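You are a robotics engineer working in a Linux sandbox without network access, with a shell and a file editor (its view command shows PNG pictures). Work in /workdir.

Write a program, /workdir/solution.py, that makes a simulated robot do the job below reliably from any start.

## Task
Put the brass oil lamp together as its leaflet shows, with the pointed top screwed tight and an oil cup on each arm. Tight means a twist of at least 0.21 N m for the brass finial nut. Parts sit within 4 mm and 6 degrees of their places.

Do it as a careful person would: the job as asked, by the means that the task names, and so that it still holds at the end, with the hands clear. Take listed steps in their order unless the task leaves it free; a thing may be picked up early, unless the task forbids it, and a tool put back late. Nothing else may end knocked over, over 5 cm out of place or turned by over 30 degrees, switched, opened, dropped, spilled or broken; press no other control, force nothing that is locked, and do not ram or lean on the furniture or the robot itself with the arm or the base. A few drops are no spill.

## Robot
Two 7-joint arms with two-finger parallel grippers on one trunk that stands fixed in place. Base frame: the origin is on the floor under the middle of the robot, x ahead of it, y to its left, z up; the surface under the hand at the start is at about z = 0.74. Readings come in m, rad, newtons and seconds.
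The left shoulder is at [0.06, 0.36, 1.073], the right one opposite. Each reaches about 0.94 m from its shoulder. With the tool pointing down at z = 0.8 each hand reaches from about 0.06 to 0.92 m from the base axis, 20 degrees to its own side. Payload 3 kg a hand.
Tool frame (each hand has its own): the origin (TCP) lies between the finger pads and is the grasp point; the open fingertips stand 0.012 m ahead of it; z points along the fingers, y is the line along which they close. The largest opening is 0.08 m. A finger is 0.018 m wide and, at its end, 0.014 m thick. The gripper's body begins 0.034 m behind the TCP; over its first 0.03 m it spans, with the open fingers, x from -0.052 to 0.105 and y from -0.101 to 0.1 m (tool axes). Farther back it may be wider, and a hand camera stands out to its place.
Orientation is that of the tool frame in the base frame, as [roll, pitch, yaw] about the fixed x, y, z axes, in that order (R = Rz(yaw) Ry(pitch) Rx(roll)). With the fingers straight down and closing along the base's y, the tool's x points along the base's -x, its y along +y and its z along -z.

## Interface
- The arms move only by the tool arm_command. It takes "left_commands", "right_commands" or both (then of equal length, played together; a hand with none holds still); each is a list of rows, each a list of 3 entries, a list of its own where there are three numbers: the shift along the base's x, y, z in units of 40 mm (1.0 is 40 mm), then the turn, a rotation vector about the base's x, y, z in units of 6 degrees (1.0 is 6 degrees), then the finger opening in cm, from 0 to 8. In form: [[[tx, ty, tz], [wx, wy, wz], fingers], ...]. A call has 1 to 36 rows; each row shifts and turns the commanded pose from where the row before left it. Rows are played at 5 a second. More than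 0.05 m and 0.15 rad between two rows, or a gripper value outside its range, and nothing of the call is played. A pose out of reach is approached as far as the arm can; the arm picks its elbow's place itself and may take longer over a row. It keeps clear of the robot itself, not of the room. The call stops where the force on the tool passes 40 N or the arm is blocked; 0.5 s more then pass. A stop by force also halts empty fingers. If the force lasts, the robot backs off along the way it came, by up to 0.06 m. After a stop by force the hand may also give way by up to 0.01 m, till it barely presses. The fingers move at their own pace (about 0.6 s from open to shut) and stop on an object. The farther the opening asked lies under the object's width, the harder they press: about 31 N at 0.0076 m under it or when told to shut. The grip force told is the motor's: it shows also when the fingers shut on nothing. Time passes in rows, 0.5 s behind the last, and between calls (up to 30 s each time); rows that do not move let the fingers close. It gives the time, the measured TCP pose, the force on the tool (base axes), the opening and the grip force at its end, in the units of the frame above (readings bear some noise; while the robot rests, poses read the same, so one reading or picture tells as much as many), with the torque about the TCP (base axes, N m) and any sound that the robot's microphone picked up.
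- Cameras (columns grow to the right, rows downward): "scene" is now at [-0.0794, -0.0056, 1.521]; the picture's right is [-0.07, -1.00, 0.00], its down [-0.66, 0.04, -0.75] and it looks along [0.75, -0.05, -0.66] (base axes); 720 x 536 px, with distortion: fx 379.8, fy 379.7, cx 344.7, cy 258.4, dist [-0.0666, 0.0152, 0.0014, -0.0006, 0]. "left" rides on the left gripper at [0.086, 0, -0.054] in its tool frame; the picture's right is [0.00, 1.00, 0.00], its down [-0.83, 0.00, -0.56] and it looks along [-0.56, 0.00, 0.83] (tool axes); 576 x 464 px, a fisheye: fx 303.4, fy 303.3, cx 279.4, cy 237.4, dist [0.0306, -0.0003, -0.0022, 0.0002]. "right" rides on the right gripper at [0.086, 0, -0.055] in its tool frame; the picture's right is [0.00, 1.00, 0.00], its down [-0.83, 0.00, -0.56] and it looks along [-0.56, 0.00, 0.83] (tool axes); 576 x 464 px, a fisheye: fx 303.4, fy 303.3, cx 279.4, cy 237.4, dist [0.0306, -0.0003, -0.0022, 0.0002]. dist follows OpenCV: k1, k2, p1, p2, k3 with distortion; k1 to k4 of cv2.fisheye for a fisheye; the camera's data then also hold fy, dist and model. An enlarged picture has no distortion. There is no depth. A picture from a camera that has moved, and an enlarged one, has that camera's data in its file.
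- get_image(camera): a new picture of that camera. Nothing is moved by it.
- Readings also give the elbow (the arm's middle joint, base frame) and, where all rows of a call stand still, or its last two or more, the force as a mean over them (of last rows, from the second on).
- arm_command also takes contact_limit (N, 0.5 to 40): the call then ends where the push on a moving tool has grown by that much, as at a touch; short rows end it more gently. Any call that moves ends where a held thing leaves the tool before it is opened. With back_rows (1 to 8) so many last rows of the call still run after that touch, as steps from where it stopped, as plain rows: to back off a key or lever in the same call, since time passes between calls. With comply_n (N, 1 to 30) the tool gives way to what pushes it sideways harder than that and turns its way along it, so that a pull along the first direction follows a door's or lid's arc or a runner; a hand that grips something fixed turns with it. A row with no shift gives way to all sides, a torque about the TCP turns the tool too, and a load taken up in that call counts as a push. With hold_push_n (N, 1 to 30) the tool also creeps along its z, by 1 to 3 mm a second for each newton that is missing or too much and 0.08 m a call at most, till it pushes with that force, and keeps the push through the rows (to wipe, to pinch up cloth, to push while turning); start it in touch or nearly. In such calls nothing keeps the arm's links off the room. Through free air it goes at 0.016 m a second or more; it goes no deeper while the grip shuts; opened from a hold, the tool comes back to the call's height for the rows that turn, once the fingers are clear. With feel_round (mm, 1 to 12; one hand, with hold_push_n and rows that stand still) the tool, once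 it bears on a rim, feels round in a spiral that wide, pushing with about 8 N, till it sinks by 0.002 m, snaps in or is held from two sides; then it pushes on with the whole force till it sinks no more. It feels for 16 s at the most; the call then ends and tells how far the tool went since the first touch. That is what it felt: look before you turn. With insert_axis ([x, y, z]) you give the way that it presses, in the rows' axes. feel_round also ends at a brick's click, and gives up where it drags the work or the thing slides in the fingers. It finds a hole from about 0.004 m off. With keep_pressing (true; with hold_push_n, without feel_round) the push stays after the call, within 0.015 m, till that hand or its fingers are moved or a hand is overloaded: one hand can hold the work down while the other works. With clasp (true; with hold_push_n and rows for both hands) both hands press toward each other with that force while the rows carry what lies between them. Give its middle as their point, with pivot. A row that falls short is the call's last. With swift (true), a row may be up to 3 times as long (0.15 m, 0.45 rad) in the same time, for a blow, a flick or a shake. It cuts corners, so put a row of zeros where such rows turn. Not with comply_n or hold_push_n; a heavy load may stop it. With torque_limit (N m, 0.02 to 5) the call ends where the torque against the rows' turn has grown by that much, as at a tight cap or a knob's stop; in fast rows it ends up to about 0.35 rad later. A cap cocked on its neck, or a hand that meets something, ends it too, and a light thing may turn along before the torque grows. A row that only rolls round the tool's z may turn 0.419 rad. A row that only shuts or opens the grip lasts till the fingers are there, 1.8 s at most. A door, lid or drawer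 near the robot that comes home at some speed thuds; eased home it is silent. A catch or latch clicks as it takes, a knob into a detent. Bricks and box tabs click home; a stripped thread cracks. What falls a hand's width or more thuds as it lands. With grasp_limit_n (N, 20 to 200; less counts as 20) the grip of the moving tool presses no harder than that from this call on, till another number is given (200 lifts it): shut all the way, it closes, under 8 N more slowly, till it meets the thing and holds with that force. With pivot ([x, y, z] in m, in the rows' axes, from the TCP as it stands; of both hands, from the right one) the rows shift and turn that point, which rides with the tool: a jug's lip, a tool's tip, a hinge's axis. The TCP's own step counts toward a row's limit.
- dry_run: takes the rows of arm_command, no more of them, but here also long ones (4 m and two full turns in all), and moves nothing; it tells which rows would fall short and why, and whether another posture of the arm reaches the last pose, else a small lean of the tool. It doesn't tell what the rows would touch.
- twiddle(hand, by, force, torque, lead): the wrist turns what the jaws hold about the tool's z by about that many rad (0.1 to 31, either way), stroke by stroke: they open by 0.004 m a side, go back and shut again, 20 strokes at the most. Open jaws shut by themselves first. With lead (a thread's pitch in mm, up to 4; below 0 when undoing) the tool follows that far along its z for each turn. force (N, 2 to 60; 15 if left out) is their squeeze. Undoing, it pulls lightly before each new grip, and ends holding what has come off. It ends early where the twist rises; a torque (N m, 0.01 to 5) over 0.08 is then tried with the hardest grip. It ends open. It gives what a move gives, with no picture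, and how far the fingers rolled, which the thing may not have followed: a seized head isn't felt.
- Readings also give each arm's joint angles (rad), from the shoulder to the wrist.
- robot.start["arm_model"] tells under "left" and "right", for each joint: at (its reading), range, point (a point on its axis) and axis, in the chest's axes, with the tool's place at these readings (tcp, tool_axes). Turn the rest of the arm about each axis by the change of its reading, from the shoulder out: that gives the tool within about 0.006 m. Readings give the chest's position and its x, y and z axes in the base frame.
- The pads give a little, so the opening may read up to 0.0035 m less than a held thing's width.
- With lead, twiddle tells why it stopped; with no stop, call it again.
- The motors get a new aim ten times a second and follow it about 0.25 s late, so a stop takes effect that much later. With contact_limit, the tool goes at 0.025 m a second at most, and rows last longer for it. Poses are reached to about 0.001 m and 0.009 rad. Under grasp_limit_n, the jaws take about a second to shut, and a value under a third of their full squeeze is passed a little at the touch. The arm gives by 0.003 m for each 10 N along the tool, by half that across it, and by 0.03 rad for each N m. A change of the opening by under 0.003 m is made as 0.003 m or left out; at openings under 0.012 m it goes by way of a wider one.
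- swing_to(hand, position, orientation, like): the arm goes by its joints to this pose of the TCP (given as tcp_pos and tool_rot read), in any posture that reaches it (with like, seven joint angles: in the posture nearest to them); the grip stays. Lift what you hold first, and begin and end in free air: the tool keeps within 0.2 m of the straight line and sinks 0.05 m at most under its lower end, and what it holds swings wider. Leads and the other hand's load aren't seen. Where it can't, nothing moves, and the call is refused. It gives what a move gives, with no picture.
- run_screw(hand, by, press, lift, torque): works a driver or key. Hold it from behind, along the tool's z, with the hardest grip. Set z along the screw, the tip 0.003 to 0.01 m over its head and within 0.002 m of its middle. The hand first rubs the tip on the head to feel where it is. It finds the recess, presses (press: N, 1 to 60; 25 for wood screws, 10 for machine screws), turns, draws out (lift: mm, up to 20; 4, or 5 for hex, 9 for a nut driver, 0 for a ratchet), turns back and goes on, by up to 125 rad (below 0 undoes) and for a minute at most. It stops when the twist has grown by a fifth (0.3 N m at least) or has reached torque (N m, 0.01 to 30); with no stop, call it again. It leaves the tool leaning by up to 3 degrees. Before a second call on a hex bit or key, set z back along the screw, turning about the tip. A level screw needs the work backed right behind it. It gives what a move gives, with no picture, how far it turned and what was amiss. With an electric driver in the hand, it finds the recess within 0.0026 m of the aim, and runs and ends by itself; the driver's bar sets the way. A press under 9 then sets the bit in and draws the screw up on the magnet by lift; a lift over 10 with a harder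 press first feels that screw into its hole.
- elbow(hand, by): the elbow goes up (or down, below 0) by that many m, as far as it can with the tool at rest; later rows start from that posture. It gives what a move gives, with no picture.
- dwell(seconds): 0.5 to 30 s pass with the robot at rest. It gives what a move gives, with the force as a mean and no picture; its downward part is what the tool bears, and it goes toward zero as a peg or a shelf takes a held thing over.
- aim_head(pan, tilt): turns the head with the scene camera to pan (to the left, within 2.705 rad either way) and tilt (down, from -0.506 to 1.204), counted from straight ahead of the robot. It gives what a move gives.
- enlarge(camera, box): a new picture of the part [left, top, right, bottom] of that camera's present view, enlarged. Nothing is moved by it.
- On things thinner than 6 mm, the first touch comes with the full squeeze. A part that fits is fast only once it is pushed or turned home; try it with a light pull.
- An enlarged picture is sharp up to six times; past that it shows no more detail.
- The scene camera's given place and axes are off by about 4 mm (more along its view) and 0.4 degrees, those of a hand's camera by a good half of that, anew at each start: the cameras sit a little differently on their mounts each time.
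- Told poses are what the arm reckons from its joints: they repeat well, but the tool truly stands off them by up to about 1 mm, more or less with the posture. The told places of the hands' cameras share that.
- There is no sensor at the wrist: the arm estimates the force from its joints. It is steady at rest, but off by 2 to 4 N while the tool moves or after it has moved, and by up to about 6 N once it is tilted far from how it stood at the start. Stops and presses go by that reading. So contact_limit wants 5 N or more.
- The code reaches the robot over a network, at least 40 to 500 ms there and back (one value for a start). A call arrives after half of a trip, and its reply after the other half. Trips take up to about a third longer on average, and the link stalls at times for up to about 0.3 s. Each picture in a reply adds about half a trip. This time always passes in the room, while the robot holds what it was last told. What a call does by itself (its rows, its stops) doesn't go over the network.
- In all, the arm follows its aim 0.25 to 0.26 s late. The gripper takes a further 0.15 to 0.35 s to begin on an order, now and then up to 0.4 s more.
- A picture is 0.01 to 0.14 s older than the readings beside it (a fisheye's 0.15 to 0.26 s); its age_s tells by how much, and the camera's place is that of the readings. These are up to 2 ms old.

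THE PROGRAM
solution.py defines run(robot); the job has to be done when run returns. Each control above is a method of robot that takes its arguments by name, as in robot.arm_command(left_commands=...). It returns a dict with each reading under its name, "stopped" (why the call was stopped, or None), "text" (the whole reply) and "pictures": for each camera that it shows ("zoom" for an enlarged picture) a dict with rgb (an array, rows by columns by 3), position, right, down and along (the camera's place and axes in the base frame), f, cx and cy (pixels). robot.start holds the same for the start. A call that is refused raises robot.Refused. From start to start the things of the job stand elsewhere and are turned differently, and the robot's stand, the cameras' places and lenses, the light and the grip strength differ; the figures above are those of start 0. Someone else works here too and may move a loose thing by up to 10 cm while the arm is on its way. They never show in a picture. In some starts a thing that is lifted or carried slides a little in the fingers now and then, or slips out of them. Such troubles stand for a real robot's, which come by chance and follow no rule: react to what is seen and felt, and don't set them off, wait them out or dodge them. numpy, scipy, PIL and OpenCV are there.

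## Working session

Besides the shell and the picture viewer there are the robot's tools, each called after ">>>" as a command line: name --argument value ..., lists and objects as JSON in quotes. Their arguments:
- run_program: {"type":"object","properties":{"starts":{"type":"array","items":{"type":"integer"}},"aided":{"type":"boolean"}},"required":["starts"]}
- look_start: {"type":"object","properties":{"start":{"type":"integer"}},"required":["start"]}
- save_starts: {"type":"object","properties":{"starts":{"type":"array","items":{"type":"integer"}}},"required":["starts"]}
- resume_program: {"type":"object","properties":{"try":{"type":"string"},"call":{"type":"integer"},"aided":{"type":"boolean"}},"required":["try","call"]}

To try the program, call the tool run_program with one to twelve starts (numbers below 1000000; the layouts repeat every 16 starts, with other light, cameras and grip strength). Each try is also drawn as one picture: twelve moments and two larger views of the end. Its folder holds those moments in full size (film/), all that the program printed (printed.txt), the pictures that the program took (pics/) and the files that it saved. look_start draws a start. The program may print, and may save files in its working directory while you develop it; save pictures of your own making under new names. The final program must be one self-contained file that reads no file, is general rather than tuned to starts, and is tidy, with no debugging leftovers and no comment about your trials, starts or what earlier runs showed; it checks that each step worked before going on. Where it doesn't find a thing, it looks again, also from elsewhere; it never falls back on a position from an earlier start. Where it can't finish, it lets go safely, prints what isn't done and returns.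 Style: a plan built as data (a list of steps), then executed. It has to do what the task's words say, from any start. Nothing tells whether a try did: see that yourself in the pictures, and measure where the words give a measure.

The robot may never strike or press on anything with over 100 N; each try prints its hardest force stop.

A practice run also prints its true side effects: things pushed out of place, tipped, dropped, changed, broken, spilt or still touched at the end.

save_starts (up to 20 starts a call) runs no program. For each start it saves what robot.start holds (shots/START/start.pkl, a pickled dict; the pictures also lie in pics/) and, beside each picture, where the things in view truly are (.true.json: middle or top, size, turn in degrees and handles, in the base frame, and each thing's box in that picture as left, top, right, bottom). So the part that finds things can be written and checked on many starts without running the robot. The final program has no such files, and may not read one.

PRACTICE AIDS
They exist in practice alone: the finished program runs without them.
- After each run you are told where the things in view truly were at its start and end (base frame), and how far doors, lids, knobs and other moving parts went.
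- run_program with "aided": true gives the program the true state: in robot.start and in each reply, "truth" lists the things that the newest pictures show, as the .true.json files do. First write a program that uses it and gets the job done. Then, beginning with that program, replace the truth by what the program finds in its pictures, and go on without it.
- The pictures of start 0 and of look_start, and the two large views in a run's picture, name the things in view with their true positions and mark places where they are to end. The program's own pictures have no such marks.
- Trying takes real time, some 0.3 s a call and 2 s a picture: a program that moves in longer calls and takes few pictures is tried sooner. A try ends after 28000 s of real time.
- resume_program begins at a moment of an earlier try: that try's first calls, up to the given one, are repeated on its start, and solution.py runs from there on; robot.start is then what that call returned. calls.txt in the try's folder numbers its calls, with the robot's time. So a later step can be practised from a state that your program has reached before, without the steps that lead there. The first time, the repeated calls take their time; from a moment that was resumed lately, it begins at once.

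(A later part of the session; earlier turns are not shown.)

```bash
cd /workdir && cat w/src/90_plan.py w/src/70_choices.py w/src/50_hand.py
```

```text
# ------------------------------------------------------------------ the plan

@dataclass(frozen=True)
class Step:
    goal: str
    action: Callable[[Workshop], None]
    done: Callable[[Workshop], bool]


def on_lamp(test):
    return lambda shop: shop.room.lamp is not None and test(shop.room.lamp)


def threading(kind):
    return Step(f"put the {kind.name} on the rod", lambda shop: shop.thread(kind),
                on_lamp(lambda lamp: kind in lamp.stack))


def fitting_cup(number):
    return Step(f"put oil cup {number} on its arm", Workshop.fit_cup,
                on_lamp(lambda lamp: len(lamp.cups) >= number))


PLAN = [
    Step("find the lamp's foot", Workshop.find_foot, on_lamp(lambda lamp: True)),
    threading(COLLAR),
    threading(DISH),
    threading(VASE),
    threading(BEAD),
    threading(BRACKET),
    threading(REEL),
    threading(FINIAL),
    Step("screw the finial tight", Workshop.screw_tight, on_lamp(lambda lamp: lamp.tight)),
    *(fitting_cup(number) for number in range(1, len(SOCKETS) + 1)),
    Step("stand back and check the lamp", Workshop.inspect, lambda shop: shop.inspected),
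]
TRIES_PER_STEP = 6


def run(robot):
    shop, tries, unsure = Workshop(robot), Counter(), False
    while pending := [step for step in PLAN if not step.done(shop)]:
        step = pending[0]
        if tries[step] >= TRIES_PER_STEP:
            break
        try:
            if unsure:
                shop.stand_back()
                shop.survey()
                unsure = False
            else:
                print(f"Next: {step.goal}.")
                tries[step] += 1
                step.action(shop)
        except Setback as setback:
            print(f"Setback: {setback}.")
            tries[step] += unsure
            unsure = True
    if pending:
        with suppress(Setback):
            shop.stand_back()
        print("Not done: " + "; ".join(step.goal for step in pending) + ".")
    else:
        print("The lamp is assembled.")

# ------------------------------------------------------------------ choosing grasps and places

YAWS = np.arange(0, 360, 15)[:, None] * DEG
GRASP_TILTS = np.r_[-48:33:8, 36] * DEG
PLACING_TILTS = np.arange(-24, 57, 8) * DEG
SIDE_TILT = 54 * DEG        # from this tilt on, the rod passes the hand by
DEEPEST = 32 * MM           # otherwise the pads go this far below the rod's tip at most
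SPARE_OPENING = 20 * MM
HOVER = 13 * MM             # how far above the rod or a socket a part is lined up


@dataclass
class Grasp:
    hand: Hand
    thing: Thing
    stance: np.ndarray
    opening: float
    cost: float

    @property
    def upright_tilt(self):
        return upright_tilt(inverse(tool_at(self.stance)) @ self.thing.pose)


def cheapest(stances, costs, purpose):
    if not np.isfinite(costs).any():
        raise Setback(f"the hand finds no stance to {purpose}")
    return stances.reshape(-1, 5)[np.argmin(costs)]


def rated(hand, room, thing, stances, opening, extra=0):
    """Those of some stances at which the open hand can come down round a part, as grasps."""
    obstacles = room.obstacles(thing, keep=lambda points: thing.shape.distance(points) > 4 * MM)
    costs = hand.cost([stances, backed_off(stances)], obstacles, opening).max(0) + extra
    fingers, surface = hand_shape(opening), thing.shape.surface
    return [Grasp(hand, thing, stance, opening, cost)
            for stance, cost in zip(stances.reshape(-1, 5), costs.ravel())
            if np.isfinite(cost) and fingers.distance(carry(inverse(tool_at(stance)), surface)).min() > -MM]


def grasps(hand, room, thing):
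    """The ways in which a hand can take a part across its axis."""
    kind, axis = thing.kind, thing.pose[:3, 2]
    height, width = (kind.grip_z, kind.width) if thing.upright else (kind.lying_grip_z, 2 * kind.radius)
    yaws, tilts = YAWS, GRASP_TILTS
    if kind.symmetry:
        yaws = np.arctan2(thing.pose[1, 0], thing.pose[0, 0]) + np.arange(0, 360, 36)[:, None] * DEG
    elif abs(axis[2]) < 0.95:
        yaws = np.arctan2(axis[1], axis[0]) + np.array([[0], [np.pi]])
        tilts = np.arange(-48, 41, 3) * DEG
    point = np.maximum(carry(thing.pose, Z * height), [-np.inf, -np.inf, TABLE_Z + 15 * MM])
    if kind is COLLAR and thing.upright:
        # On its taper only the pads' lowest corners bear, so these go abreast of the axis.
        lead = (kind.grip_z - kind.bearing_z) * np.sin(45 * DEG - tilts) * (tilts > 20 * DEG)
        point = point + lead[:, None] * spun(X, yaws)
    return rated(hand, room, thing, stances_at(point, yaws, tilts), width + SPARE_OPENING)


def fingertip_grasps(hand, room, thing):
    """Ways to pinch a part just well enough to draw it to where it can be taken properly."""
    bearing, short = hand.bearing(thing.middle), np.arange(0, 19, 2)[:, None, None] * MM
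    point = np.r_[thing.middle[:2], TABLE_Z + max(15 * MM, thing.kind.grip_z * thing.upright)]
    stances = stances_at(point - short[..., None] * spun(X, bearing), bearing + YAWS[::2],
                         np.array([-46, -24, 0, 16, 30, 34, 38]) * DEG)
    return rated(hand, room, thing, stances, min(2 * thing.kind.radius + 0.035, 0.075), short / (2 * MM))


def hindrance(hand, thing, places):
    """By how much a lamp at these places would stand in the way of a hand that takes a part."""
    distance, back = hand.distance(thing.middle), -spun(X, hand.bearing(thing.middle))[:2]
    offsets = (places - thing.middle)[..., :2]
    under_arm = np.clip(offsets @ back, 0, 0.25 * ramp(distance, 0.72, 0.85))[..., None] * back
    needed = 0.1 + thing.kind.radius * 0.7 + 0.05 * ramp(distance, 0.76, 0.86)
    return np.maximum(needed - length(offsets - under_arm), 0) + 2 * max(distance - 0.87, 0)


def needs_swivel(kind):
    return kind in SEATS and SEATS[kind][2, 3] + kind.grip_z < ROD.height - DEEPEST - 0.02


def descents(hand, room, kind, yaws):
    """Side stances that bring a part down the rod to its seat or short of it, and their costs."""
    short = np.array([0, 4, 9, 16, 25, 40, 60])[:, None, None] * MM
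    stances = stances_at(carry(room.lamp.part(kind).pose, Z * kind.grip_z) + short[..., None] * Z,
                         yaws, SIDE_TILT)
    obstacles = room.obstacles(keep=lambda points: length((points - room.lamp.place)[:, :2]) > 0.035)
    costs = hand.cost([stances, backed_off(stances)], obstacles, kind.width + SPARE_OPENING).max(0)
    return stances, costs + np.sqrt(short / MM)


def rod_places(hand, room, kind, tilts):
    """The stances from which a part can be put onto the rod, by yaw and tilt, and their costs."""
    lamp, opening = room.lamp, kind.width + SPARE_OPENING
    above = stances_at(lamp.tip + Z * (HOVER + kind.grip_z), YAWS, tilts)
    obstacles = room.obstacles(keep=lambda points: length((points - lamp.place)[:, :2]) > 0.035)
    costs = hand.cost([above, at_height(above, lamp.tip[2] - 0.02)], obstacles, opening).max(0)
    if needs_swivel(kind):
        costs += descents(hand, room, kind, YAWS)[1].min(0) + np.abs(tilts - 36 * DEG) / (7 * DEG)
        return above, np.where(tilts > -DEG, costs, np.inf)
    easy_tilt = 8 * DEG if kind is FINIAL else 16 * DEG
    return above, np.where(tilts < 44 * DEG, costs + np.abs(tilts - easy_tilt) / (20 * DEG), np.inf)


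def socket_places(hand, room, kind, tilts):
    """The stances from which a cup can be put into a free socket, and their costs."""
    stances, costs = [], []
    for socket in set(range(len(SOCKETS))) - room.lamp.cups:
        seat = room.lamp.cup(socket).pose[:3, 3]
        seated = stances_at(seat + Z * kind.grip_z, YAWS, tilts)
        obstacles = room.obstacles(keep=lambda points: (length(points - seat) > 0.05)
                                   | (points[:, 2] > seat[2] + 0.015))
        stances.append(moved(seated, Z * (HOVER + 11 * MM)))
        at_work, withdrawn, coming = hand.cost([seated, backed_off(seated), backed_off(stances[-1], 0.02)],
                                               obstacles, kind.width + 0.012)
        costs.append(np.maximum(at_work, coming) + np.minimum(withdrawn, 12) / 3)
    return np.array(stances), np.array(costs)


def table_places(hand, room):
    """Stances that put the held part down within easy reach, as upright as can be, and their costs."""
    held = hand.held
    space = room.elbow_room(room.spots) - held.kind.radius
    unease = (8 * ramp(space, 0.09, 0.01) ** 2 + 30 * np.maximum(hand.distance(room.spots) - 0.68, 0)
              + 8 * length(room.spots[:, :2] - [0.64, 0]) + 2 * room.near_lamp(room.spots)
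              + 3 * room.brink(room.spots))
    chosen = np.argsort(unease)[:72:12]

    tilts = np.arange(-51, 43, 3) * DEG
    tilts[np.abs(tilts - upright_tilt(held.pose)) < 1.5 * DEG] = upright_tilt(held.pose)
    tools = tool_at(stances_at(np.zeros(3), YAWS[::2], tilts))
    axes = (tools @ held.pose)[..., :3, 2]
    lean = np.arccos(np.clip(axes[..., 2], -1, 1))
    # A part that cannot be stood up at once is laid down with its top toward the robot.
    attitude = np.where(lean < 30 * DEG, lean / (4 * DEG),
                        np.where(np.abs(lean - 103 * DEG) < 4 * DEG, 24 + 4 * axes[..., 0], np.inf))
    height = np.maximum(-carry(tools, held.shape.surface)[..., 2].min(-1), 15 * MM)
    usable = np.isfinite(attitude)
    stances = stances_at(room.spots[chosen, None, None] + height[..., None] * Z, YAWS[::2], tilts)
    stances = stances[:, usable]
    costs = hand.cost([stances, backed_off(stances), moved(stances, Z * 0.04)], room.obstacles(),
                      hand.gap + 2 * SPARE_OPENING, hand.load).max(0)
    return stances, costs + attitude[usable] + unease[chosen, None]


# ------------------------------------------------------------------ the robot

BRISK, GENTLE, FEELING, CREEPING = 0.036, 0.012, 0.0045, 0.0025     # metres a row


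class Link:
    """The robot's controls and its latest readings."""

    def __init__(self, robot):
        self.robot, self.readings = robot, dict(robot.start)

    def __call__(self, control, **arguments):
        try:
            reply = getattr(self.robot, control)(**arguments)
        except self.robot.Refused as refusal:
            raise Setback(f"{control} was refused: {refusal}") from refusal
        self.readings.update(reply)
        return reply


class Camera:
    """One of the robot's cameras; its colour cast is learnt from the table."""

    def __init__(self, link, name):
        self.link, self.name = link, name
        self.colour = View.of(link.robot.start["pictures"][name]).table_colour()

    def develop(self, picture):
        view = View.of(picture)
        if self.colour is None:
            self.colour = view.table_colour()
        return view.balance(90 * TABLE_COLOUR if self.colour is None else self.colour)

    def look(self):
        return self.develop(self.link("get_image", camera=self.name)["pictures"][self.name])


class Head(Camera):
    def __init__(self, link):
        super().__init__(link, "scene")
        self.offset = np.zeros(3)       # what makes it agree with the hands' cameras

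    def develop(self, picture):
        view = super().develop(picture)
        view.camera = shifted(view.camera, self.offset)
        return view

    def overview(self):
        self.link("aim_head", pan=-0.05, tilt=0.78)
        return self.look()

    def close_up(self, overview, points):
        pixels = np.clip(overview.project(points), 0, overview.size - 1)
        box = [int(bound) for bound in (*pixels.min(0), *pixels.max(0))]
        return self.develop(self.link("enlarge", camera=self.name, box=box)["pictures"]["zoom"])


class Hand(Arm, Camera):
    """An arm with its gripper and camera."""

    def __init__(self, link, side):
        start = link.robot.start
        Arm.__init__(self, start["arm_model"][side],
                     frame(start["chest position"], rot(rotvec(np.transpose(start["chest axes"])))))
        Camera.__init__(self, link, side)
        self.opening = 0.08
        self.held = None                # the part in the fingers, posed in the tool frame
        self.mount = mount_error(View.of(start["pictures"][side]), self.tool, self.gap)
        self.first_view = self.develop(start["pictures"][side])
        self.berth = np.array([0.36, -0.56 * self.inward, 1.08, -30 * DEG * self.inward, 0])

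    def reading(self, name):
        return np.asarray(self.link.readings[f"{self.name}_{name}"])

    @property
    def tool(self):
        return frame(self.reading("tcp_pos"),
                     Rotation.from_euler("xyz", self.reading("tool_rot")).as_matrix())

    @property
    def stance(self):
        return self.stance_of(self.tool)

    @property
    def gap(self):
        return float(self.reading("finger_gap"))

    @property
    def load(self):
        return self.held.shape if self.held else Shape([])

    def develop(self, picture):
        view = super().develop(picture)
        view.camera = shifted(view.camera, self.tool[:3, :3] @ self.mount)
        view.cover = hand_shape(self.gap).placed(self.tool)
        return view

    def play(self, shifts, turns, **options):
        """Send rows to the arm; returns why it stopped, or None."""
        rows = [[(shift / 0.04).tolist(), (turn / (6 * DEG)).tolist(), float(100 * self.opening)]
                for shift, turn in zip(shifts, turns)]
        stopped = None
        while rows and not stopped:
            stopped = self.link("arm_command", **{f"{self.name}_commands": rows[:36]},
                                **options)["stopped"]
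            rows = rows[36:]
            if self.held and (self.gap < 3 * MM or "left the tool" in (stopped or "")):
                lost, self.held = self.held, None
                raise Setback(f"the {lost.kind.name} slipped out of the fingers")
        return stopped

    def rest(self, rows=3):
        self.play(np.zeros((rows, 3)), np.zeros((rows, 3)))

    def shut(self):
        self.opening = 0.0
        self.rest()

    def open(self, opening):
        self.held, self.opening = None, min(opening, 0.08)
        self.rest(2)

    def follow(self, stances, pace, **limits):
        """Go through stances in straight lines; returns why the arm stopped, or None."""
        path = subdivide(self.unwound(np.array([self.stance, *stances])), pace, min(pace, GENTLE))
        if len(path) > 2 and pace >= GENTLE:
            path = np.vstack([path[0], path[:2].T @ [0.7, 0.3], path[1:-1],
                              path[-2:].T @ [0.3, 0.7], path[-1]])
        poses = tool_at(np.vstack([path, path[-1]]))
        poses[0] = self.tool
        return self.play(np.diff(poses[:, :3, 3], axis=0),
                         rotvec(poses[1:, :3, :3] @ poses[:-1, :3, :3].swapaxes(1, 2)), **limits)

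    def short_of(self, stance):
        return length(self.stance[:3] - stance[:3])

    def move(self, *stances, pace=GENTLE, slop=5 * MM):
        """Go through stances in free air, and see that the hand arrives."""
        stopped = self.follow(stances, pace)
        if not stopped and slop / 3 < self.short_of(stances[-1]) < 0.03:
            stopped = self.follow(stances[-1:], FEELING)
        if stopped:
            raise Setback(f"the {self.name} arm was stopped: {stopped}")
        if self.short_of(stances[-1]) > slop:
            raise Setback(f"the {self.name} hand fell short of its place")

    def feel(self, *stances, force=10, pace=FEELING):
        """Move slowly; returns whether the move ended at a touch."""
        return bool(self.follow(stances, pace, contact_limit=force))

    def routes(self, goal, clear_z):
        """Ways to a stance: straight, or by two stances that are raised and drawn in."""
        start, goal = self.stance, self.unwound(goal)
        ways = [np.array([start, goal])]
        for top, draw_in in grid([max(start[2], goal[2]), clear_z, clear_z + 0.06],
                                 [0, 0.06, 0.16] + [-0.06] * bool(self.held)):
            for first_z, early, late, last_z in ((top, 0, 0, top), (start[2], 0, 0.4, top),
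                                                 (top, 0.4, 0, goal[2]), (start[2], 0, 0, top),
                                                 (start[2], 0.3, 0.55, top)):
                vias = np.array([at_height(start + early * (goal - start), max(first_z, start[2])),
                                 at_height(goal + late * (start - goal), max(last_z, goal[2]))])
                vias = moved(vias, draw_in * unit((self.shoulder - vias[:, :3]) * [1, 1, 0]))
                ways.append(np.vstack([start, vias, goal]))
        return ways

    def travel(self, goal, room):
        """Go to a stance by a short way that keeps clear of everything."""
        obstacles, clear_z = room.obstacles(), room.top + (0.085 if self.held else 0.06)

        def effort(way):
            steps = subdivide(way, 0.02, 0.02)
            by_the_lamp = room.near_lamp(steps) & (steps[:, 2] < clear_z - 0.02)
            hazard = room.brink(steps) @ (steps[:, 2] - TABLE_Z) if self.held else 0
            return length(np.diff(way[:, :3], axis=0)).sum() + 0.015 * by_the_lamp.sum() + 0.3 * hazard

        best, best_room = None, -0.012
        for way in sorted(self.routes(goal, clear_z), key=effort):
            steps = subdivide(way, 0.02, 0.02)
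            strain, space = self.assess(steps, obstacles, max(self.gap, self.opening), self.load)
            along = np.arange(len(steps)) * 4 * MM
            wanted = np.minimum(0.025, np.minimum(space[0] + along, space[-1] + along[::-1]))
            if np.isfinite(strain[2:-1]).all() and np.min(space - wanted) > best_room:
                best, best_room = way, np.min(space - wanted)
                if best_room > -4 * MM:
                    break
        if best is None:
            raise Setback(f"the {self.name} hand has no free way")
        self.move(*best[1:], pace=BRISK, slop=0.012)

    def see_load(self, view):
        """Measure how the held part sits in the fingers; a change needs clear evidence."""
        kind, pose, tool = self.held.kind, self.tool @ self.held.pose, self.tool
        grip, axis = carry(tool, PAD), pose[:3, 2]
        forward = unit(np.cross(tool[:3, 1], axis))
        axes = frame(grip, np.c_[forward, np.cross(axis, forward), axis])

        def fitted(lean, slide, spin, lean_slack):
            turn = about(tool[:3, 1], lean * DEG) @ about(axis, spin * DEG)
            guess = shifted(turned(pose, turn, grip), slide * MM * unit(tool[:3, 2] - Z))
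            slack = (4, 1.5, 4, lean_slack / 3, lean_slack, 10 * (kind.symmetry > 0))
            return Thing(kind, *fit(view, kind, guess, slack, axes=axes, reach=3 * MM, creases=0.5))

        def merit(thing):
            lean = length(between(axis, thing.pose[:3, 2]))
            slide = length(thing.middle - carry(pose, kind.middle))
            return thing.support - 0.025 * np.sqrt(lean / DEG) - 0.005 * slide / MM

        best = fitted(0, 0, 0, 0.4)
        for lean, slide, spin in grid([0, -10, 10, -22, 22], [0, 5, 10, -4, 15],
                                      [0, -12, 12] if kind.symmetry else [0]):
            best = max(best, fitted(lean, slide, spin, 8), key=merit)
            if best.support > (0.52 if kind.symmetry else 0.66):
                break
        if best.support < 0.3:
            raise Setback(f"the {kind.name} is not in the fingers as it should be")
        self.held = Thing(kind, inverse(tool) @ best.pose, best.support)
```

```bash
cd /workdir && cat w/src/10_geometry.py w/src/40_arm.py w/src/60_room.py; cat w/debug.py; cat w/lg.sh
```

```text
"""Assemble the brass oil lamp as its leaflet shows.

The job is the list PLAN at the end of this file. Things are found by fitting their turned
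shapes to the pictures; grasps and paths are chosen with a model of the arms and the room.
"""
import itertools
from collections import Counter
from contextlib import suppress
from dataclasses import dataclass
from typing import Callable

import cv2
import numpy as np
from scipy.spatial import ConvexHull, cKDTree
from scipy.spatial.transform import Rotation

MM, DEG = 0.001, np.pi / 180
X, Y, Z = np.eye(3)
TABLE_Z = 0.74


class Setback(Exception):
    """An action did not work out; the step it belongs to may be tried again."""


# ------------------------------------------------------------------ poses (4 x 4, also stacked)

def rot(vector):
    """The rotation matrices of rotation vectors."""
    vector = np.array(vector, float)
    return Rotation.from_rotvec(vector.reshape(-1, 3)).as_matrix().reshape(vector.shape + (3,))


def rotvec(matrix):
    return Rotation.from_matrix(matrix.reshape(-1, 3, 3)).as_rotvec().reshape(matrix.shape[:-1])


def about(axis, angle):
    return rot(np.asarray(angle, float)[..., None] * axis)


def frame(place=(0, 0, 0), axes=np.eye(3)):
    place = np.asarray(place, float)
    pose = np.zeros(np.broadcast_shapes(place.shape[:-1], axes.shape[:-2]) + (4, 4))
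    pose[..., :3, :3], pose[..., :3, 3], pose[..., 3, 3] = axes, place, 1
    return pose


def carry(pose, points):
    """Points given in a pose's frame, expressed in its parent frame."""
    points = np.asarray(points, float)
    if points.ndim == 1:
        return pose[..., :3, :3] @ points + pose[..., :3, 3]
    return points @ np.swapaxes(pose[..., :3, :3], -1, -2) + pose[..., None, :3, 3]


def shifted(pose, by):
    return frame(pose[..., :3, 3] + by, pose[..., :3, :3])


def turned(pose, turn, centre):
    """A pose turned by a rotation matrix about a fixed point."""
    return frame(centre, turn) @ frame(-np.asarray(centre)) @ pose


def length(vector):
    return np.linalg.norm(vector, axis=-1)


def unit(vector):
    return vector / np.maximum(length(vector), 1e-12)[..., None]


def between(a, b):
    """The shortest rotation vector that takes direction a to direction b."""
    normal = np.cross(a, b)
    return unit(normal) * np.arctan2(length(normal), np.sum(a * b, -1))[..., None]


def wrap(angle):
    return (angle + np.pi) % (2 * np.pi) - np.pi


def grid(*values):
    return np.array(list(itertools.product(*values)), float)


inverse = np.linalg.inv



# ------------------------------------------------------------------ stances and the arm's model
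#
# A stance is (x, y, z, yaw, tilt): the point midway between the pads, with the fingers closing
# along a level line. Tilted, they point toward yaw and the camera hangs under the hand.

PAD = Z * 3 * MM


def stances_at(point, yaw, tilt):
    point = np.asarray(point, float)
    return np.stack(np.broadcast_arrays(point[..., 0], point[..., 1], point[..., 2], yaw, tilt), -1)


def tool_at(stance):
    axes = about(Z, stance[..., 3]) @ about(Y, -stance[..., 4]) @ np.diag([-1, 1, -1])
    return frame(stance[..., :3] - axes @ PAD, axes)


def moved(stance, by):
    return stances_at(stance[..., :3] + by, stance[..., 3], stance[..., 4])


def at_height(stance, z):
    return moved(stance, np.asarray(z - stance[..., 2])[..., None] * Z)


def backed_off(stance, distance=0.065):
    return moved(stance, -distance * tool_at(stance)[..., :3, 2])


def bringing(tool_point, target, yaw, tilt):
    """The stances that bring a point of the tool frame to a target."""
    stance = stances_at(target, yaw, tilt)
    return moved(stance, tool_at(stance)[..., :3, :3] @ (PAD - tool_point))


def upright_tilt(held):
    """The tilt at which a part with this pose in the tool frame stands upright."""
    return np.arctan2(-held[..., 0, 2], -held[..., 2, 2])


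def subdivide(path, pace, descent):
    """A path's stances in steps of at most pace, and of at most descent downward."""
    steps = [path[:1]]
    for start, leg in zip(path, np.diff(path, axis=0)):
        count = np.ceil(max(length(leg[:3]) / pace, -leg[2] / descent, length(leg[3:]) / (3.3 * pace)))
        steps.append(start + np.outer(np.arange(1, count + 1) / max(count, 1), leg))
    return np.vstack(steps)


class Arm:
    """The kinematics of one arm, in the base frame."""

    LINK_RADII = np.array([0.05, 0.05, 0.05, 0.06, 0.055, 0.06, 0.06, 0.07, 0.08])

    def __init__(self, model, chest):
        self.home, self.limits = np.array(model["at"]), np.array(model["range"])
        self.points, self.axes = carry(chest, model["point"]), model["axis"] @ chest[:3, :3].T
        self.home_tool = chest @ frame(model["tcp"], rot(rotvec(np.transpose(model["tool_axes"]))))
        self.shoulder, elbow, wrist = self.points[[1, 3, 5]]
        self.span = length(elbow - self.shoulder) + length(wrist - elbow)
        self.stretched = self.home[3] - length(between(elbow - self.shoulder, wrist - elbow))
        self.inward = -np.sign(self.shoulder[1])
        self.mid_yaw = (np.arctan2(-self.home_tool[0, 1], self.home_tool[1, 1]) - self.bearing(self.home_tool[:3, 3])
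                        + self.axes[6, 2] * (self.limits[6].mean() - self.home[6]))

    def bearing(self, point):
        return np.arctan2(point[..., 1] - self.shoulder[1], point[..., 0] - self.shoulder[0])

    def distance(self, point):
        return length(point[..., :2] - self.shoulder[:2])

    def unwound(self, stance):
        """The same stance, with its yaw counted as the wrist has to turn for it."""
        middle = self.bearing(stance) + self.mid_yaw
        return stances_at(stance, middle + wrap(stance[..., 3] - middle), stance[..., 4])

    def stance_of(self, tool):
        return self.unwound(stances_at(carry(tool, PAD), np.arctan2(-tool[0, 1], tool[1, 1]),
                                       np.arctan2(-tool[2, 0], -tool[2, 2])))

    def forward(self, joints):
        """The tool's poses, and the points and axes of the joints, for rows of joint angles."""
        pose, points, axes = frame(np.zeros((len(joints), 3))), [], []
        for point, axis, angle in zip(self.points, self.axes, (joints - self.home).T):
            points.append(carry(pose, point))
            axes.append(pose[:, :3, :3] @ axis)
            turn = about(axis, angle)
            pose = pose @ frame(point - turn @ point, turn)
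        return pose @ self.home_tool, np.stack(points, 1), np.stack(axes, 1)

    def solve(self, stances):
        """Joint angles with the elbow up for each stance, and whether they reach it."""
        start, stances = self.stance_of(self.home_tool), self.unwound(stances)
        joints = np.tile(self.home, (len(stances), 1))
        for turn in range(1, 29):
            if turn <= 12:
                goal = tool_at(start + (stances - start) * turn / 12)
            tool, points, axes = self.forward(joints)
            error = np.c_[goal[:, :3, 3] - tool[:, :3, 3],
                          0.15 * np.cross(tool[:, :3, :3], goal[:, :3, :3], axis=1).sum(2)]
            slopes = np.dstack([np.cross(axes, tool[:, None, :3, 3] - points), 0.3 * axes])
            wish = -joints * [0, 0, 0.4, 0, 0, 0, 0] * (turn < 20)
            rest = error - np.einsum("njk,nj->nk", slopes, wish)
            step = wish + (slopes @ np.linalg.solve(slopes.swapaxes(1, 2) @ slopes + 3e-4 * np.eye(6),
                                                    rest[..., None]))[..., 0]
            step /= np.maximum(1, np.abs(step).max(1, keepdims=True) / 0.4)
            joints = np.clip(joints + step, *self.limits.T)
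            joints[:, 3] = np.maximum(joints[:, 3], self.stretched + 0.08)
        return joints, length(error) < 0.7 * MM

    def posture(self, stances):
        """How strained the arm is at each stance (infinite out of reach), and its links' spheres."""
        joints, reached = self.solve(stances)
        tool, points, axes = self.forward(joints)
        elbow, wrist = points[:, 3], points[:, 5]
        leeway = np.abs(joints[..., None] - self.limits).min(2)
        strain = (2 * np.sum(ramp(leeway, 0.4, 0) ** 2, 1) + ramp(np.abs(joints[:, 4]), 0.3, 1.5)
                  + 3 * ramp(length(wrist - self.shoulder), self.span - 0.04, self.span) ** 2
                  + 0.3 * (joints[:, 6] - self.limits[6].mean() / 2) ** 2)
        spheres = ([carry(tool, Z * z) for z in (-0.14, -0.2, -0.26)]
                   + [wrist, wrist + 0.075 * self.inward * axes[:, 5]]
                   + [wrist + (elbow - wrist) * share for share in (0.2, 0.45, 0.7, 1)])
        return np.where(reached & (leeway.min(1) > 0.04), strain, np.inf), np.stack(spheres, 1)

    def assess(self, stances, obstacles, gap, load=Shape([])):
        """For stances in any array shape: the strain, and the room left round arm, hand and load."""
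        flat, hand = stances.reshape(-1, 5), hand_shape(gap)
        strain, spheres = self.posture(flat)
        tools, carried = tool_at(flat), load.surface
        room = np.minimum(obstacles.query(spheres)[0], spheres[..., 2] - TABLE_Z) - self.LINK_RADII
        room = np.minimum(room.min(1) - 0.01, 0.04)
        for index in np.flatnonzero(np.isfinite(strain) & (room > 0)):
            near = obstacles.data[obstacles.query_ball_point(carry(tools[index], Z * -0.06), 0.15)]
            room[index] = hand.distance(carry(inverse(tools[index]), near)).min(initial=room[index])
            beside_load = obstacles.query(carry(tools[index], carried), distance_upper_bound=0.04)[0]
            room[index] = beside_load.min(initial=room[index])
        heights = carry(tools, hand.surface)[..., 2] - TABLE_Z
        needed = np.where(hand.surface[:, 2] > -0.03, 1.5 * MM, 5 * MM)
        strain[np.any(heights < needed, 1)] = np.inf
        return strain.reshape(stances.shape[:-1]), room.reshape(stances.shape[:-1])

    def cost(self, stances, obstacles, gap, load=Shape([])):
        """How awkward each stance is; infinite where it is out of reach or too tight."""
        strain, room = self.assess(np.asarray(stances), obstacles, gap, load)
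        return np.where(room > 5 * MM, strain + 6 * ramp(room, 0.03, 0) ** 2, np.inf)


# ------------------------------------------------------------------ what is known of the room

STACK = [FOOT, COLLAR, DISH, VASE, BEAD, BRACKET, REEL, FINIAL]
SEATS = {kind: frame(Z * sum(below.height for below in STACK[:level]))
         for level, kind in enumerate(STACK)}
SOCKETS = SEATS[BRACKET] @ SPOKES @ frame([ARM_LENGTH, 0, MM])
THREAD_LENGTH = 7 * MM      # how far above its seat the finial rests before it is screwed


class Lamp:
    """The lamp as far as it is built. Its pose turns with the bracket."""

    def __init__(self, pose):
        self.pose, self.stack, self.cups, self.tight = pose, [FOOT], set(), False
        self.finial_rise = THREAD_LENGTH

    @property
    def place(self):
        return self.pose[:3, 3]

    @property
    def tip(self):
        return self.place + Z * ROD.height

    def part(self, kind):
        return Thing(kind, shifted(self.pose @ SEATS[kind], Z * self.finial_rise * (kind is FINIAL)))

    def cup(self, socket):
        return Thing(CUP, self.pose @ SOCKETS[socket])

    @property
    def things(self):
        return [self.part(kind) for kind in self.stack] + [self.cup(socket) for socket in self.cups]

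    def sight(self, view, reach=0.13):
        """Correct the lamp's pose by a picture; returns whether the lamp was found in it."""
        shape = combined(self.things).placed(inverse(self.pose))
        armed = BRACKET in self.stack

        def fitted(pose, yaws):
            return max((fit(view, shape, pose @ frame(axes=about(Z, yaw * DEG)),
                            (5, 5, 0, 0, 0, 8 * armed)) for yaw in yaws), key=lambda match: match[1])

        pose, support = fitted(self.pose, [0])
        if support < 0.42:
            base = combined(self.things[:STACK.index(BRACKET)]).placed(inverse(self.pose))
            found, _ = slide_into_place(view, materials(view)["brass"], base, self.pose, reach)
            yaws = range(0, 360 if 0 < len(self.cups) < 5 else 72, 12) if armed else [0]
            pose, support = max((pose, support), fitted(found, yaws), key=lambda match: match[1])
        if support > 0.35:
            self.pose = pose
        return support > 0.35

    def evidence(self, view, thing):
        """How clearly a picture shows a part sitting in its place on the lamp, from 0 to 1."""
        cover = combined(other for other in self.things if length(other.middle - thing.middle) > 0.01)
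        pose, support = max((fit(view, thing.kind, thing.pose @ frame(axes=about(Z, yaw * DEG)),
                                 (3, 3, 2, 0, 0, 8 * (thing.kind.symmetry > 0)), cover, reach=4 * MM)
                             for yaw in (range(0, 72, 12) if thing.kind.symmetry else [0])),
                            key=lambda match: match[1])
        return support if abs(pose[2, 3] - thing.pose[2, 3]) < 3.5 * MM else 0.0

    def review(self, view):
        """Bring the list of fitted parts in line with a picture of the whole lamp."""
        for kind in STACK[len(self.stack):len(self.stack) + 1]:
            if self.evidence(view, self.part(kind)) > 0.5:
                self.stack.append(kind)
        if self.stack[-1] is FINIAL and not self.tight:
            if self.evidence(view, self.part(FINIAL)) < 0.3:
                self.finial_rise = THREAD_LENGTH - self.finial_rise
            if self.evidence(view, self.part(FINIAL)) < 0.3:
                self.stack, self.finial_rise = self.stack[:-1], THREAD_LENGTH
        for socket in range(len(SOCKETS) * self.tight):
            evidence = self.evidence(view, self.cup(socket))
            if evidence > 0.5:
                self.cups.add(socket)
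            elif evidence < 0.25:
                self.cups.discard(socket)


class Room:
    """The lamp, the loose parts and the furniture, as they were last seen."""

    def __init__(self):
        self.lamp, self.loose = None, []
        self.spots, self.fixed = np.zeros((0, 3)), np.zeros((0, 3))

    @property
    def built(self):
        return self.lamp.things if self.lamp else []

    @property
    def top(self):
        return combined(self.built).surface[:, 2].max(initial=TABLE_Z + ROD.height)

    def near_lamp(self, points):
        return length(points[..., :2] - (self.lamp.place[:2] if self.lamp else np.inf)) < 0.2

    def obstacles(self, without=None, lamp=True, keep=None):
        """Points on everything, less one loose part, less the lamp, or only those a test keeps."""
        things = [thing for thing in self.loose if thing is not without] + self.built * lamp
        points = np.vstack([self.fixed, combined(things).surface])
        return cKDTree(points if keep is None else points[keep(points)])

    def brink(self, points):
        """From 0 to 1 and more: how likely a thing dropped at these points is to leave the table."""
        edges = ConvexHull(self.spots[:, :2]).equations
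        return np.maximum(1 + np.max(points[..., :2] @ edges[:, :2].T + edges[:, 2], -1) / 0.18, 0)

    def elbow_room(self, points, **selection):
        """How far places on the table are from the nearest obstacle or the table's edge."""
        around = grid(np.arange(0.2, 1.25, 0.0125), np.arange(-0.75, 0.75, 0.0125))
        off_limits = around[cKDTree(self.spots[:, :2]).query(around)[0] > 0.01]
        blocked = np.vstack([off_limits, self.obstacles(**selection).data[:, :2]])
        return cKDTree(blocked).query(points[..., :2])[0]

    def update(self, view, area=within_work_area):
        """Take note of the parts that a picture shows, and forget those that are gone from it."""
        found, masks = detect(view, self.built, area), materials(view)

        def replaced(old):
            return any(length(new.middle - old.middle) < 0.028 for new in found)

        def gone(old):
            return sample(masks["table"], view.project(old.shape.surface)[None]).mean() > 0.8

        for old in self.loose:
            again = area(old.middle) and not replaced(old) and find_again(view, masks, old)
            if again and not replaced(again):
                found.append(again)
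        feet = [thing for thing in found if thing.kind is FOOT]
        if feet and not self.lamp:
            self.lamp = Lamp(max(feet, key=lambda foot: foot.support).pose)
        found = [thing for thing in found if thing.kind is not FOOT]
        self.loose = found + [old for old in self.loose if not replaced(old) and not gone(old)]
        return found

    def misfit(self, views):
        """The shift that makes the known parts agree with nearer pictures of them."""
        shifts = [np.zeros(3)]
        for view in views:
            masks = materials(view)
            for thing in self.loose + self.built:
                seen = length(thing.middle - view.eye) < 0.55 and find_again(view, masks, thing)
                if seen:
                    shifts.append((seen.middle - thing.middle) * [1, 1, 0])
        return np.median(shifts, 0)

    def shift(self, by):
        self.spots, self.fixed = self.spots + by, self.fixed + by
        for thing in self.loose + [self.lamp] * bool(self.lamp):
            thing.pose = shifted(thing.pose, by)



# ======== DEV ONLY
import pickle, time, traceback, functools
np.set_printoptions(suppress=True, precision=3, linewidth=200)
_G = dict(link=None, pics=[], log=open('log.txt', 'w'), shop=None, truth=[])
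_NAMES = {'foot': FOOT, 'collar': COLLAR, 'dish': DISH, 'vase': VASE, 'bead': BEAD, 'bracket': BRACKET, 'reel': REEL, 'finial': FINIAL, 'oil cup': CUP}
def _log(*a):
    print('%6.1f c%d p%d' % (_G['link'].readings['time_s'] if _G['link'] else 0, _G.get('n', 0), len(_G['pics']) - 1), *a, file=_G['log'], flush=True)
def _st(s): return '(%.4f %.4f %.4f y%.0f t%.1f)' % (*s[:3], s[3] / DEG, s[4] / DEG)
def _err(kind, pose):
    T = [t for t in _G['truth'] if any(k in t['name'] and v is kind for k, v in _NAMES.items())]
    m = carry(pose, Z * .119 if kind is FOOT else Z * .015 if kind is CUP else kind.middle)
    if not T: return ''
    t = min(T, key=lambda t: length(t['centre'] - m)); return 'ERR %s tt %s' % (((m - t['centre']) / MM).round(1), t['tilt'])
def _wrap(cls, name, after):
    f = getattr(cls, name)
    def g(*a, **k):
        try: r = f(*a, **k)
        except Setback as e:
            if not getattr(e, 'seen', 0): e.seen = 1; _log('SETBACK in', name, e)
            raise
        after(r, *a, **k); return r
    setattr(cls, name, g)
def _call(r, link, control, **k):
    _G['link'] = link; _G['n'] = _G.get('n', 0) + 1
    if control in ('get_image', 'enlarge'):
        p = dict(r['pictures']['zoom' if control == 'enlarge' else k['camera']]); p['cam'] = k['camera']; _G['truth'] = r.get('truth', [])
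        p['tag'] = '/'.join([f.name for f in traceback.extract_stack() if f.name not in ('g', '_call', 'look', '__call__', '<lambda>')][-2:])
        p['state'] = {a: b for a, b in link.readings.items() if a not in ('pictures', 'arm_model')}
        s = _G['shop']; L = s.room.lamp
        p['lamp'] = L and (L.pose, [x.name for x in L.stack], set(L.cups), L.finial_rise, L.tight); p['loose'] = [(t.kind.name, t.pose, t.support) for t in s.room.loose]
        p['held'] = {h.name: h.held and (h.held.kind.name, h.held.pose) for h in s.hands}; p['room'] = (s.room.spots, s.room.fixed); p['offset'] = s.head.offset.copy(); p['call'] = _G['n']
        _G['pics'].append(p)
    if r['stopped'] and 'as much as was asked' not in r['stopped']: _log('   stopped:', r['stopped'][:150])
    for l in r['text'].split('\n'):
        if 'heard' in l or (control == 'twiddle' and not l.startswith(('left', 'right', 'chest', 'head', 'time'))): _log('   TXT', l[:250])
_wrap(Link, '__call__', _call)
def _mv(r, h, s, pace, **k):
    _log('  TOUCH' if r else '  move', h.name[0], _st(h.stance), 'off', ((h.stance - s[-1])[:3] / MM).round(1), 'F', h.reading('contact_force'), 'gap', h.gap, *(['q', h.reading('joint angles').round(1)] if pace == BRISK else []))
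_wrap(Hand, 'follow', _mv)
_wrap(Hand, 'shut', lambda r, h: _log('  shut', h.gap, h.reading('grip_force'), h.reading('contact_force')))
_wrap(Hand, 'see_load', lambda r, h, v: _log('  load', h.held.kind.name, 'sup %.2f' % h.held.support, 'padin', (carry(inverse(h.held.pose), PAD) / MM).round(1), 'uptilt %.1f' % (upright_tilt(h.held.pose) / DEG), _err(h.held.kind, h.tool @ h.held.pose)))
_wrap(Lamp, 'sight', lambda r, L, v, **k: _log('  sight', r, L.place.round(4), 'yaw %.1f' % (np.arctan2(L.pose[1, 0], L.pose[0, 0]) / DEG), 'sup %.2f' % fit(v, combined(L.things).placed(inverse(L.pose)), L.pose, (1, 1, 0, 0, 0, 0))[1], _err(FOOT, L.pose)))
_wrap(Lamp, 'evidence', lambda r, L, v, t: _log('  evidence', t.kind.name, '%.2f' % r, _err(t.kind, t.pose)))
_wrap(Room, 'update', lambda r, *a: _log('  found', '; '.join('%s%s %s %.2f' % (t.kind.name, '' if t.upright else '(z%.1f az%.0f)' % (t.pose[2, 2], np.arctan2(t.pose[1, 2], t.pose[0, 2]) / DEG), t.middle[:2], t.support) for t in r)))
_wrap(Room, 'misfit', lambda r, *a: _log('  misfit', r))
for _n in ('twist_held', 'better_stand'): _wrap(Workshop, _n, lambda r, *a, _n=_n: _log(' ', _n, r))
_wrap(Workshop, 'line_up_on_rod', lambda r, s, h, n: _log('  lined up', r, s.room.lamp.place.round(4), _err(FOOT, s.room.lamp.pose)))
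def _before(cls, name, txt):
    f = getattr(cls, name)
    def g(*a, **k):
        _log(name.upper(), txt(*a, **k)); return f(*a, **k)
    setattr(cls, name, g)
_before(Workshop, 'pick', lambda s, g, *a: '%s %s %s cost %.1f' % (g.thing.kind.name, g.hand.name, _st(g.stance), g.cost))
for _n in ('survey', 'set_down', 'draw_nearer', 'stand_back', 'slide_down', 'move_lamp'): _before(Workshop, _n, lambda *a: '')
_rb = rod_bearing
def rod_bearing(v, tip, cover):
    r = _rb(v, tip, cover); _log('  bearing', r and '%.1f' % ((r[1] - r[0] @ tip[:2]) / MM)); return r
_init = Workshop.__init__
def _init2(s, robot):
    _G['shop'] = s
    if RESUME:
        real = robot.start; first = pickle.load(open('/workdir/runs/%s/start.pkl' % RESUME[0], 'rb'))
        class R:
            start = first
            def __getattr__(_, n): return getattr(robot, n)
        _init(s, R()); s.link.readings.update(real)
        p = pickle.load(open('/workdir/runs/%s/p.pkl' % RESUME[0], 'rb'))[RESUME[1]]; K = {k.name: k for k in KINDS}
        L = s.room.lamp = Lamp(p['lamp'][0]); L.stack = [K[n] for n in p['lamp'][1]]; L.cups, L.finial_rise, L.tight = p['lamp'][2:]
        s.room.loose = [Thing(K[n], a, b) for n, a, b in p['loose']]; s.room.spots, s.room.fixed = p['room']; s.head.offset = p['offset']
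    else:
        _init(s, robot); pickle.dump(dict(robot.start), open('start.pkl', 'wb'))
    _G['link'] = s.link; _log('mount', [(h.mount / MM).round(1) for h in s.hands])
Workshop.__init__ = _init2
_print = print
def print(*a, **k):
    if 'file' not in k:
        _log('##', *a)
        if a[0].startswith('Next'): return
    _print(*a, **k)
_run = run
def run(robot):
    t0 = time.time()
    try: _run(robot)
    except Exception: print(traceback.format_exc()[-900:])
    finally:
        pickle.dump(_G['pics'], open('p.pkl', 'wb')); _log('real', time.time() - t0, 'cpu', time.process_time())
RESUME = None
#!/bin/bash
# lg.sh RUN pattern before after
grep -v "   stopped: stopped in row .* changed by" /workdir/runs/$1/log.txt | grep -E -B${3:-3} -A${4:-0} "$2" | sed 's/  */ /g' | cut -c1-${5:-165}
```

```bash
cd /workdir && echo == 107; w/lg.sh 017_start107 'SETBACK' 3 0 | head -30; echo == 110; w/lg.sh 017_start110 'SETBACK' 5 0 | head -40; echo == 98;  w/lg.sh 017_start98 'SETBACK' 6 0 | head -50
```

```text
== 107
== 110
== 98
```

```bash
cd /workdir && ls runs | tail -30; ls runs/017_start107; tail -5 runs/017_start107/log.txt
```

```text
005_start4
006_start12
007_start0
007_start12
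008_start0
009_start0
010_start0
011_start0
012_start1003
012_start17
012_start18
012_start28
012_start4
012_start7
013_start0
014_start0
015_start1
015_start12
015_start2
015_start7
015_start9
016_start2
017_start1
017_start102
017_start104
017_start105
017_start107
017_start110
017_start12
017_start98
calls.txt
film
film.png
log.txt
p.pkl
pics
printed.txt
solution.py
start.pkl
 456.3 c189 p46 ## Setback: the left hand fell short of its place.
 456.3 c189 p46 STAND_BACK 
 458.8 c191 p46   move l (0.7385 0.0497 1.0519 y-46 t4.0) off [ 378.5 -510.3  -28.1] F [-1.5 -1.8 -2. ] gap 0.0799 q [ 2.9 -1.2 -1.6  1.1 -1.2  1.6  0.1]
 458.8 c191 p46 ## Not done: screw the finial tight; put oil cup 1 on its arm; put oil cup 2 on its arm; put oil cup 3 on its arm; put oil cup 4 on its arm; put oil cup 5 on its arm; stand back and check the lamp.
 458.8 c191 p46 real 519.8618264198303 cpu 59.727588667
```

```bash
cd /workdir && echo == 107; w/lg.sh 017_start107 'Setback' 12 0 200 | head -22; echo == 110; w/lg.sh 017_start110 'Setback' 9 0 200| head -16; echo == 98;  w/lg.sh 017_start98 'Setback' 6 0 200 | head -50
```

```text
== 107
 432.6 c175 p44 bearing -0.3
 432.6 c175 p44 sight True [0.739 0.036 0.74 ] yaw -5.6 sup 0.67 ERR [0.5 0.8 0. ] tt 0
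 434.6 c176 p44 move l (0.7387 0.0370 1.0089 y-75 t8.0) off [0.4 0.1 0.1] F [-3. -0.8 -1.7] gap 0.0274
 434.6 c176 p44 lined up True [0.739 0.036 0.74 ] ERR [0.5 0.8 0. ] tt 0
 437.0 c177 p44 TOUCH l (0.7379 0.0371 0.9912 y-75 t8.0) off [-0.8 0.1 2.3] F [-3.1 -0.9 0.5] gap 0.0274
 441.1 c179 p44 move l (0.7355 0.0454 1.0553 y-75 t8.0) off [-0. -0.5 -0.3] F [-1.9 -1.3 -0.6] gap 0.0505
 441.1 c180 p45 evidence finial 0.80 ERR [0.5 0.8 0. ] tt 0
 441.1 c180 p45 ## Next: screw the finial tight.
 444.4 c181 p45 move l (0.7315 0.0439 1.0471 y-48 t11.7) off [0. 0.4 0.2] F [-1.5 -0.3 1.8] gap 0.0505 q [ 2.7 -1.1 -1.7 1.4 -1.1 1.3 0.1]
 444.4 c182 p46 sight True [0.738 0.035 0.74 ] yaw -5.6 sup 0.74 ERR [0.3 0.4 0. ] tt 0
 447.7 c183 p46 move l (0.7370 0.0387 1.0264 y-48 t4.1) off [-1.1 3.1 9.4] F [-0.7 -0.1 0.2] gap 0.0505
 449.6 c184 p46 move l (0.7374 0.0437 1.0247 y-47 t3.4) off [-0.7 8. 7.7] F [-1.6 -3.4 1.1] gap 0.0505
 449.6 c184 p46 ## Setback: the left hand fell short of its place.
 449.6 c184 p46 STAND_BACK 
 452.5 c186 p46 move l (0.7380 0.0458 1.0347 y-47 t3.4) off [ 2.7 0.1 -40. ] F [-2.2 -2. -0.8] gap 0.0604
 453.6 c187 p46 move l (0.7381 0.0471 1.0411 y-47 t3.7) off [ 378.1 -512.9 -38.9] F [-2.8 -2.2 -0.4] gap 0.0604 q [ 2.9 -1.2 -1.6 1.2 -1.2 1.6 0.1]
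 453.6 c187 p46 ## Setback: the left hand fell short of its place.
 453.6 c187 p46 STAND_BACK 
 456.3 c189 p46 move l (0.7382 0.0489 1.0474 y-46 t4.0) off [ 378.2 -511.1 -32.6] F [-1.2 -1.2 -0.6] gap 0.0706 q [ 2.9 -1.2 -1.6 1.1 -1.2 1.6 0.1]
 456.3 c189 p46 ## Setback: the left hand fell short of its place.
== 110
 723.1 c226 p49 move l (0.6721 -0.0833 0.7629 y-30 t24.0) off [-0.8 0.9 0.3] F [-1.5 1. 3. ] gap 0.0624
 725.0 c227 p49 shut 0.041 33.4 [-1.4 1.1 2.9]
 727.7 c228 p49 move l (0.6844 -0.0623 0.8114 y-30 t24.0) off [-0.2 -0.6 0.4] F [-1.4 0. 0.4] gap 0.041
 727.7 c229 p50 load oil cup sup 0.61 padin [-1.2 1.8 24.6] uptilt 24.1 ERR [-0.4 -0.1 -2.2] tt 0
 733.1 c230 p50 move l (0.7430 -0.0475 0.9765 y-72 t24.2) off [-3.2 1.2 -0.8] F [-0.7 0. -1.2] gap 0.041 q [ 2.9 -1.5 -1.6 1.3 -1.3 1.2 -0.3]
 734.2 c232 p51 sight True [ 0.783 -0.105 0.74 ] yaw 53.2 sup 0.52 ERR [ 0.1 1. -0. ] tt 0
 734.2 c232 p51 load oil cup sup 0.79 padin [-1.9 1.7 24.3] uptilt 24.1 ERR [ 0.1 -0.1 -1.8] tt 0
 737.1 c233 p51 move l (0.7442 -0.0471 0.9736 y-73 t24.2) off [-3.1 4.8 14.2] F [-0.7 -0.3 0.2] gap 0.041
 739.0 c234 p51 move l (0.7458 -0.0466 0.9678 y-74 t24.2) off [-1.4 5.3 8.4] F [-2.1 0. 0.9] gap 0.041
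 739.0 c234 p51 ## Setback: the left hand fell short of its place.
--
 783.8 c249 p57 move l (0.6686 0.0635 0.7623 y-45 t24.0) off [ 0.1 -0.4 -0.2] F [-1.5 0.9 3.9] gap 0.0619
 785.7 c250 p57 shut 0.041 32.6 [-1.3 0.8 3.8]
 788.4 c251 p57 move l (0.6811 0.0421 0.8108 y-45 t23.7) off [0.1 0.2 0.4] F [-1.9 1.4 -0.4] gap 0.041
 788.4 c252 p58 load oil cup sup 0.68 padin [-0.1 0.7 24. ] uptilt 24.3 ERR [ 0.3 -0.5 -2.2] tt 1
 791.9 c253 p58 move l (0.7467 -0.0451 0.9767 y-74 t24.3) off [-1.9 2.8 -0.6] F [-1.4 -0.4 1. ] gap 0.041 q [ 2.9 -1.4 -1.6 1.2 -1.3 1.2 -0.4]
== 98
 275.1 c119 p28 better_stand None
 275.1 c119 p28 PICK bracket right (0.9257 -0.2852 0.7620 y335 t32.0) cost 4.9
 283.4 c120 p28 move r (0.8951 -0.2718 0.8184 y-25 t31.9) off [ 0.5 -1.4 1.2] F [-3.5 1.6 2. ] gap 0.045 q [ 0.6 1.3 -0.8 1.1 0.7 0.5 0.4]
 283.4 c121 p29 found bracket [ 0.922 -0.285] 0.65
 286.5 c122 p29 stopped: stopped in row 4 (right hand): the arm was blocked (forearm on something outside); the commanded pose is now the measured one
 286.5 c122 p29 TOUCH r (0.8974 -0.2732 0.8132 y-26 t31.9) off [-1.1 0.1 8.9] F [-3.6 1.5 0.7] gap 0.045
 286.5 c122 p29 ## Setback: the right arm was stopped: stopped in row 4 (right hand): the arm was blocked (forearm on something outside); the commanded pose is now the measured one.
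--
 312.8 c130 p33 move r (0.8943 -0.2705 0.8171 y-25 t32.0) off [-0.3 -0.2 -0.1] F [-3.1 0.1 0.7] gap 0.045 q [ 0.6 1.3 -0.8 1.1 0.7 0.5 0.4]
 312.8 c131 p34 found bracket [ 0.922 -0.285] 0.65
 316.2 c132 p34 move r (0.8997 -0.2750 0.8069 y-26 t32.1) off [ 1.2 -2. 2.6] F [-3.1 1.5 0. ] gap 0.045
 317.3 c133 p34 move r (0.8992 -0.2749 0.8068 y-26 t32.2) off [ 0.7 -1.9 2.5] F [-1.6 1.6 0.3] gap 0.045
 318.4 c134 p34 stopped: stopped in row 3 (right hand): the arm was blocked (forearm on something outside); the commanded pose is now the measured one
 318.4 c134 p34 TOUCH r (0.9014 -0.2751 0.8047 y-26 t32.2) off [-20.9 9.6 42.8] F [-4.3 1.5 0. ] gap 0.045
 318.4 c134 p34 ## Setback: the fingers met something on their way to the bracket.
--
 711.3 c239 p57 twist_held 0.31
 714.4 c240 p57 move r (0.7193 -0.1039 1.0471 y55 t12.0) off [-0.5 -0.5 0.9] F [-0.2 -0.9 -1.2] gap 0.0417
 714.4 c241 p58 sight True [ 0.727 -0.093 0.74 ] yaw 64.9 sup 0.72 ERR [-1.1 0.1 0. ] tt 0
 714.4 c241 p58 evidence finial 0.82 ERR [-1.1 0.1 0. ] tt 0
 714.4 c241 p58 ## Next: put oil cup 1 on its arm.
 714.4 c241 p58 better_stand None
 714.4 c241 p58 ## Setback: the oil cup is out of reach.
```

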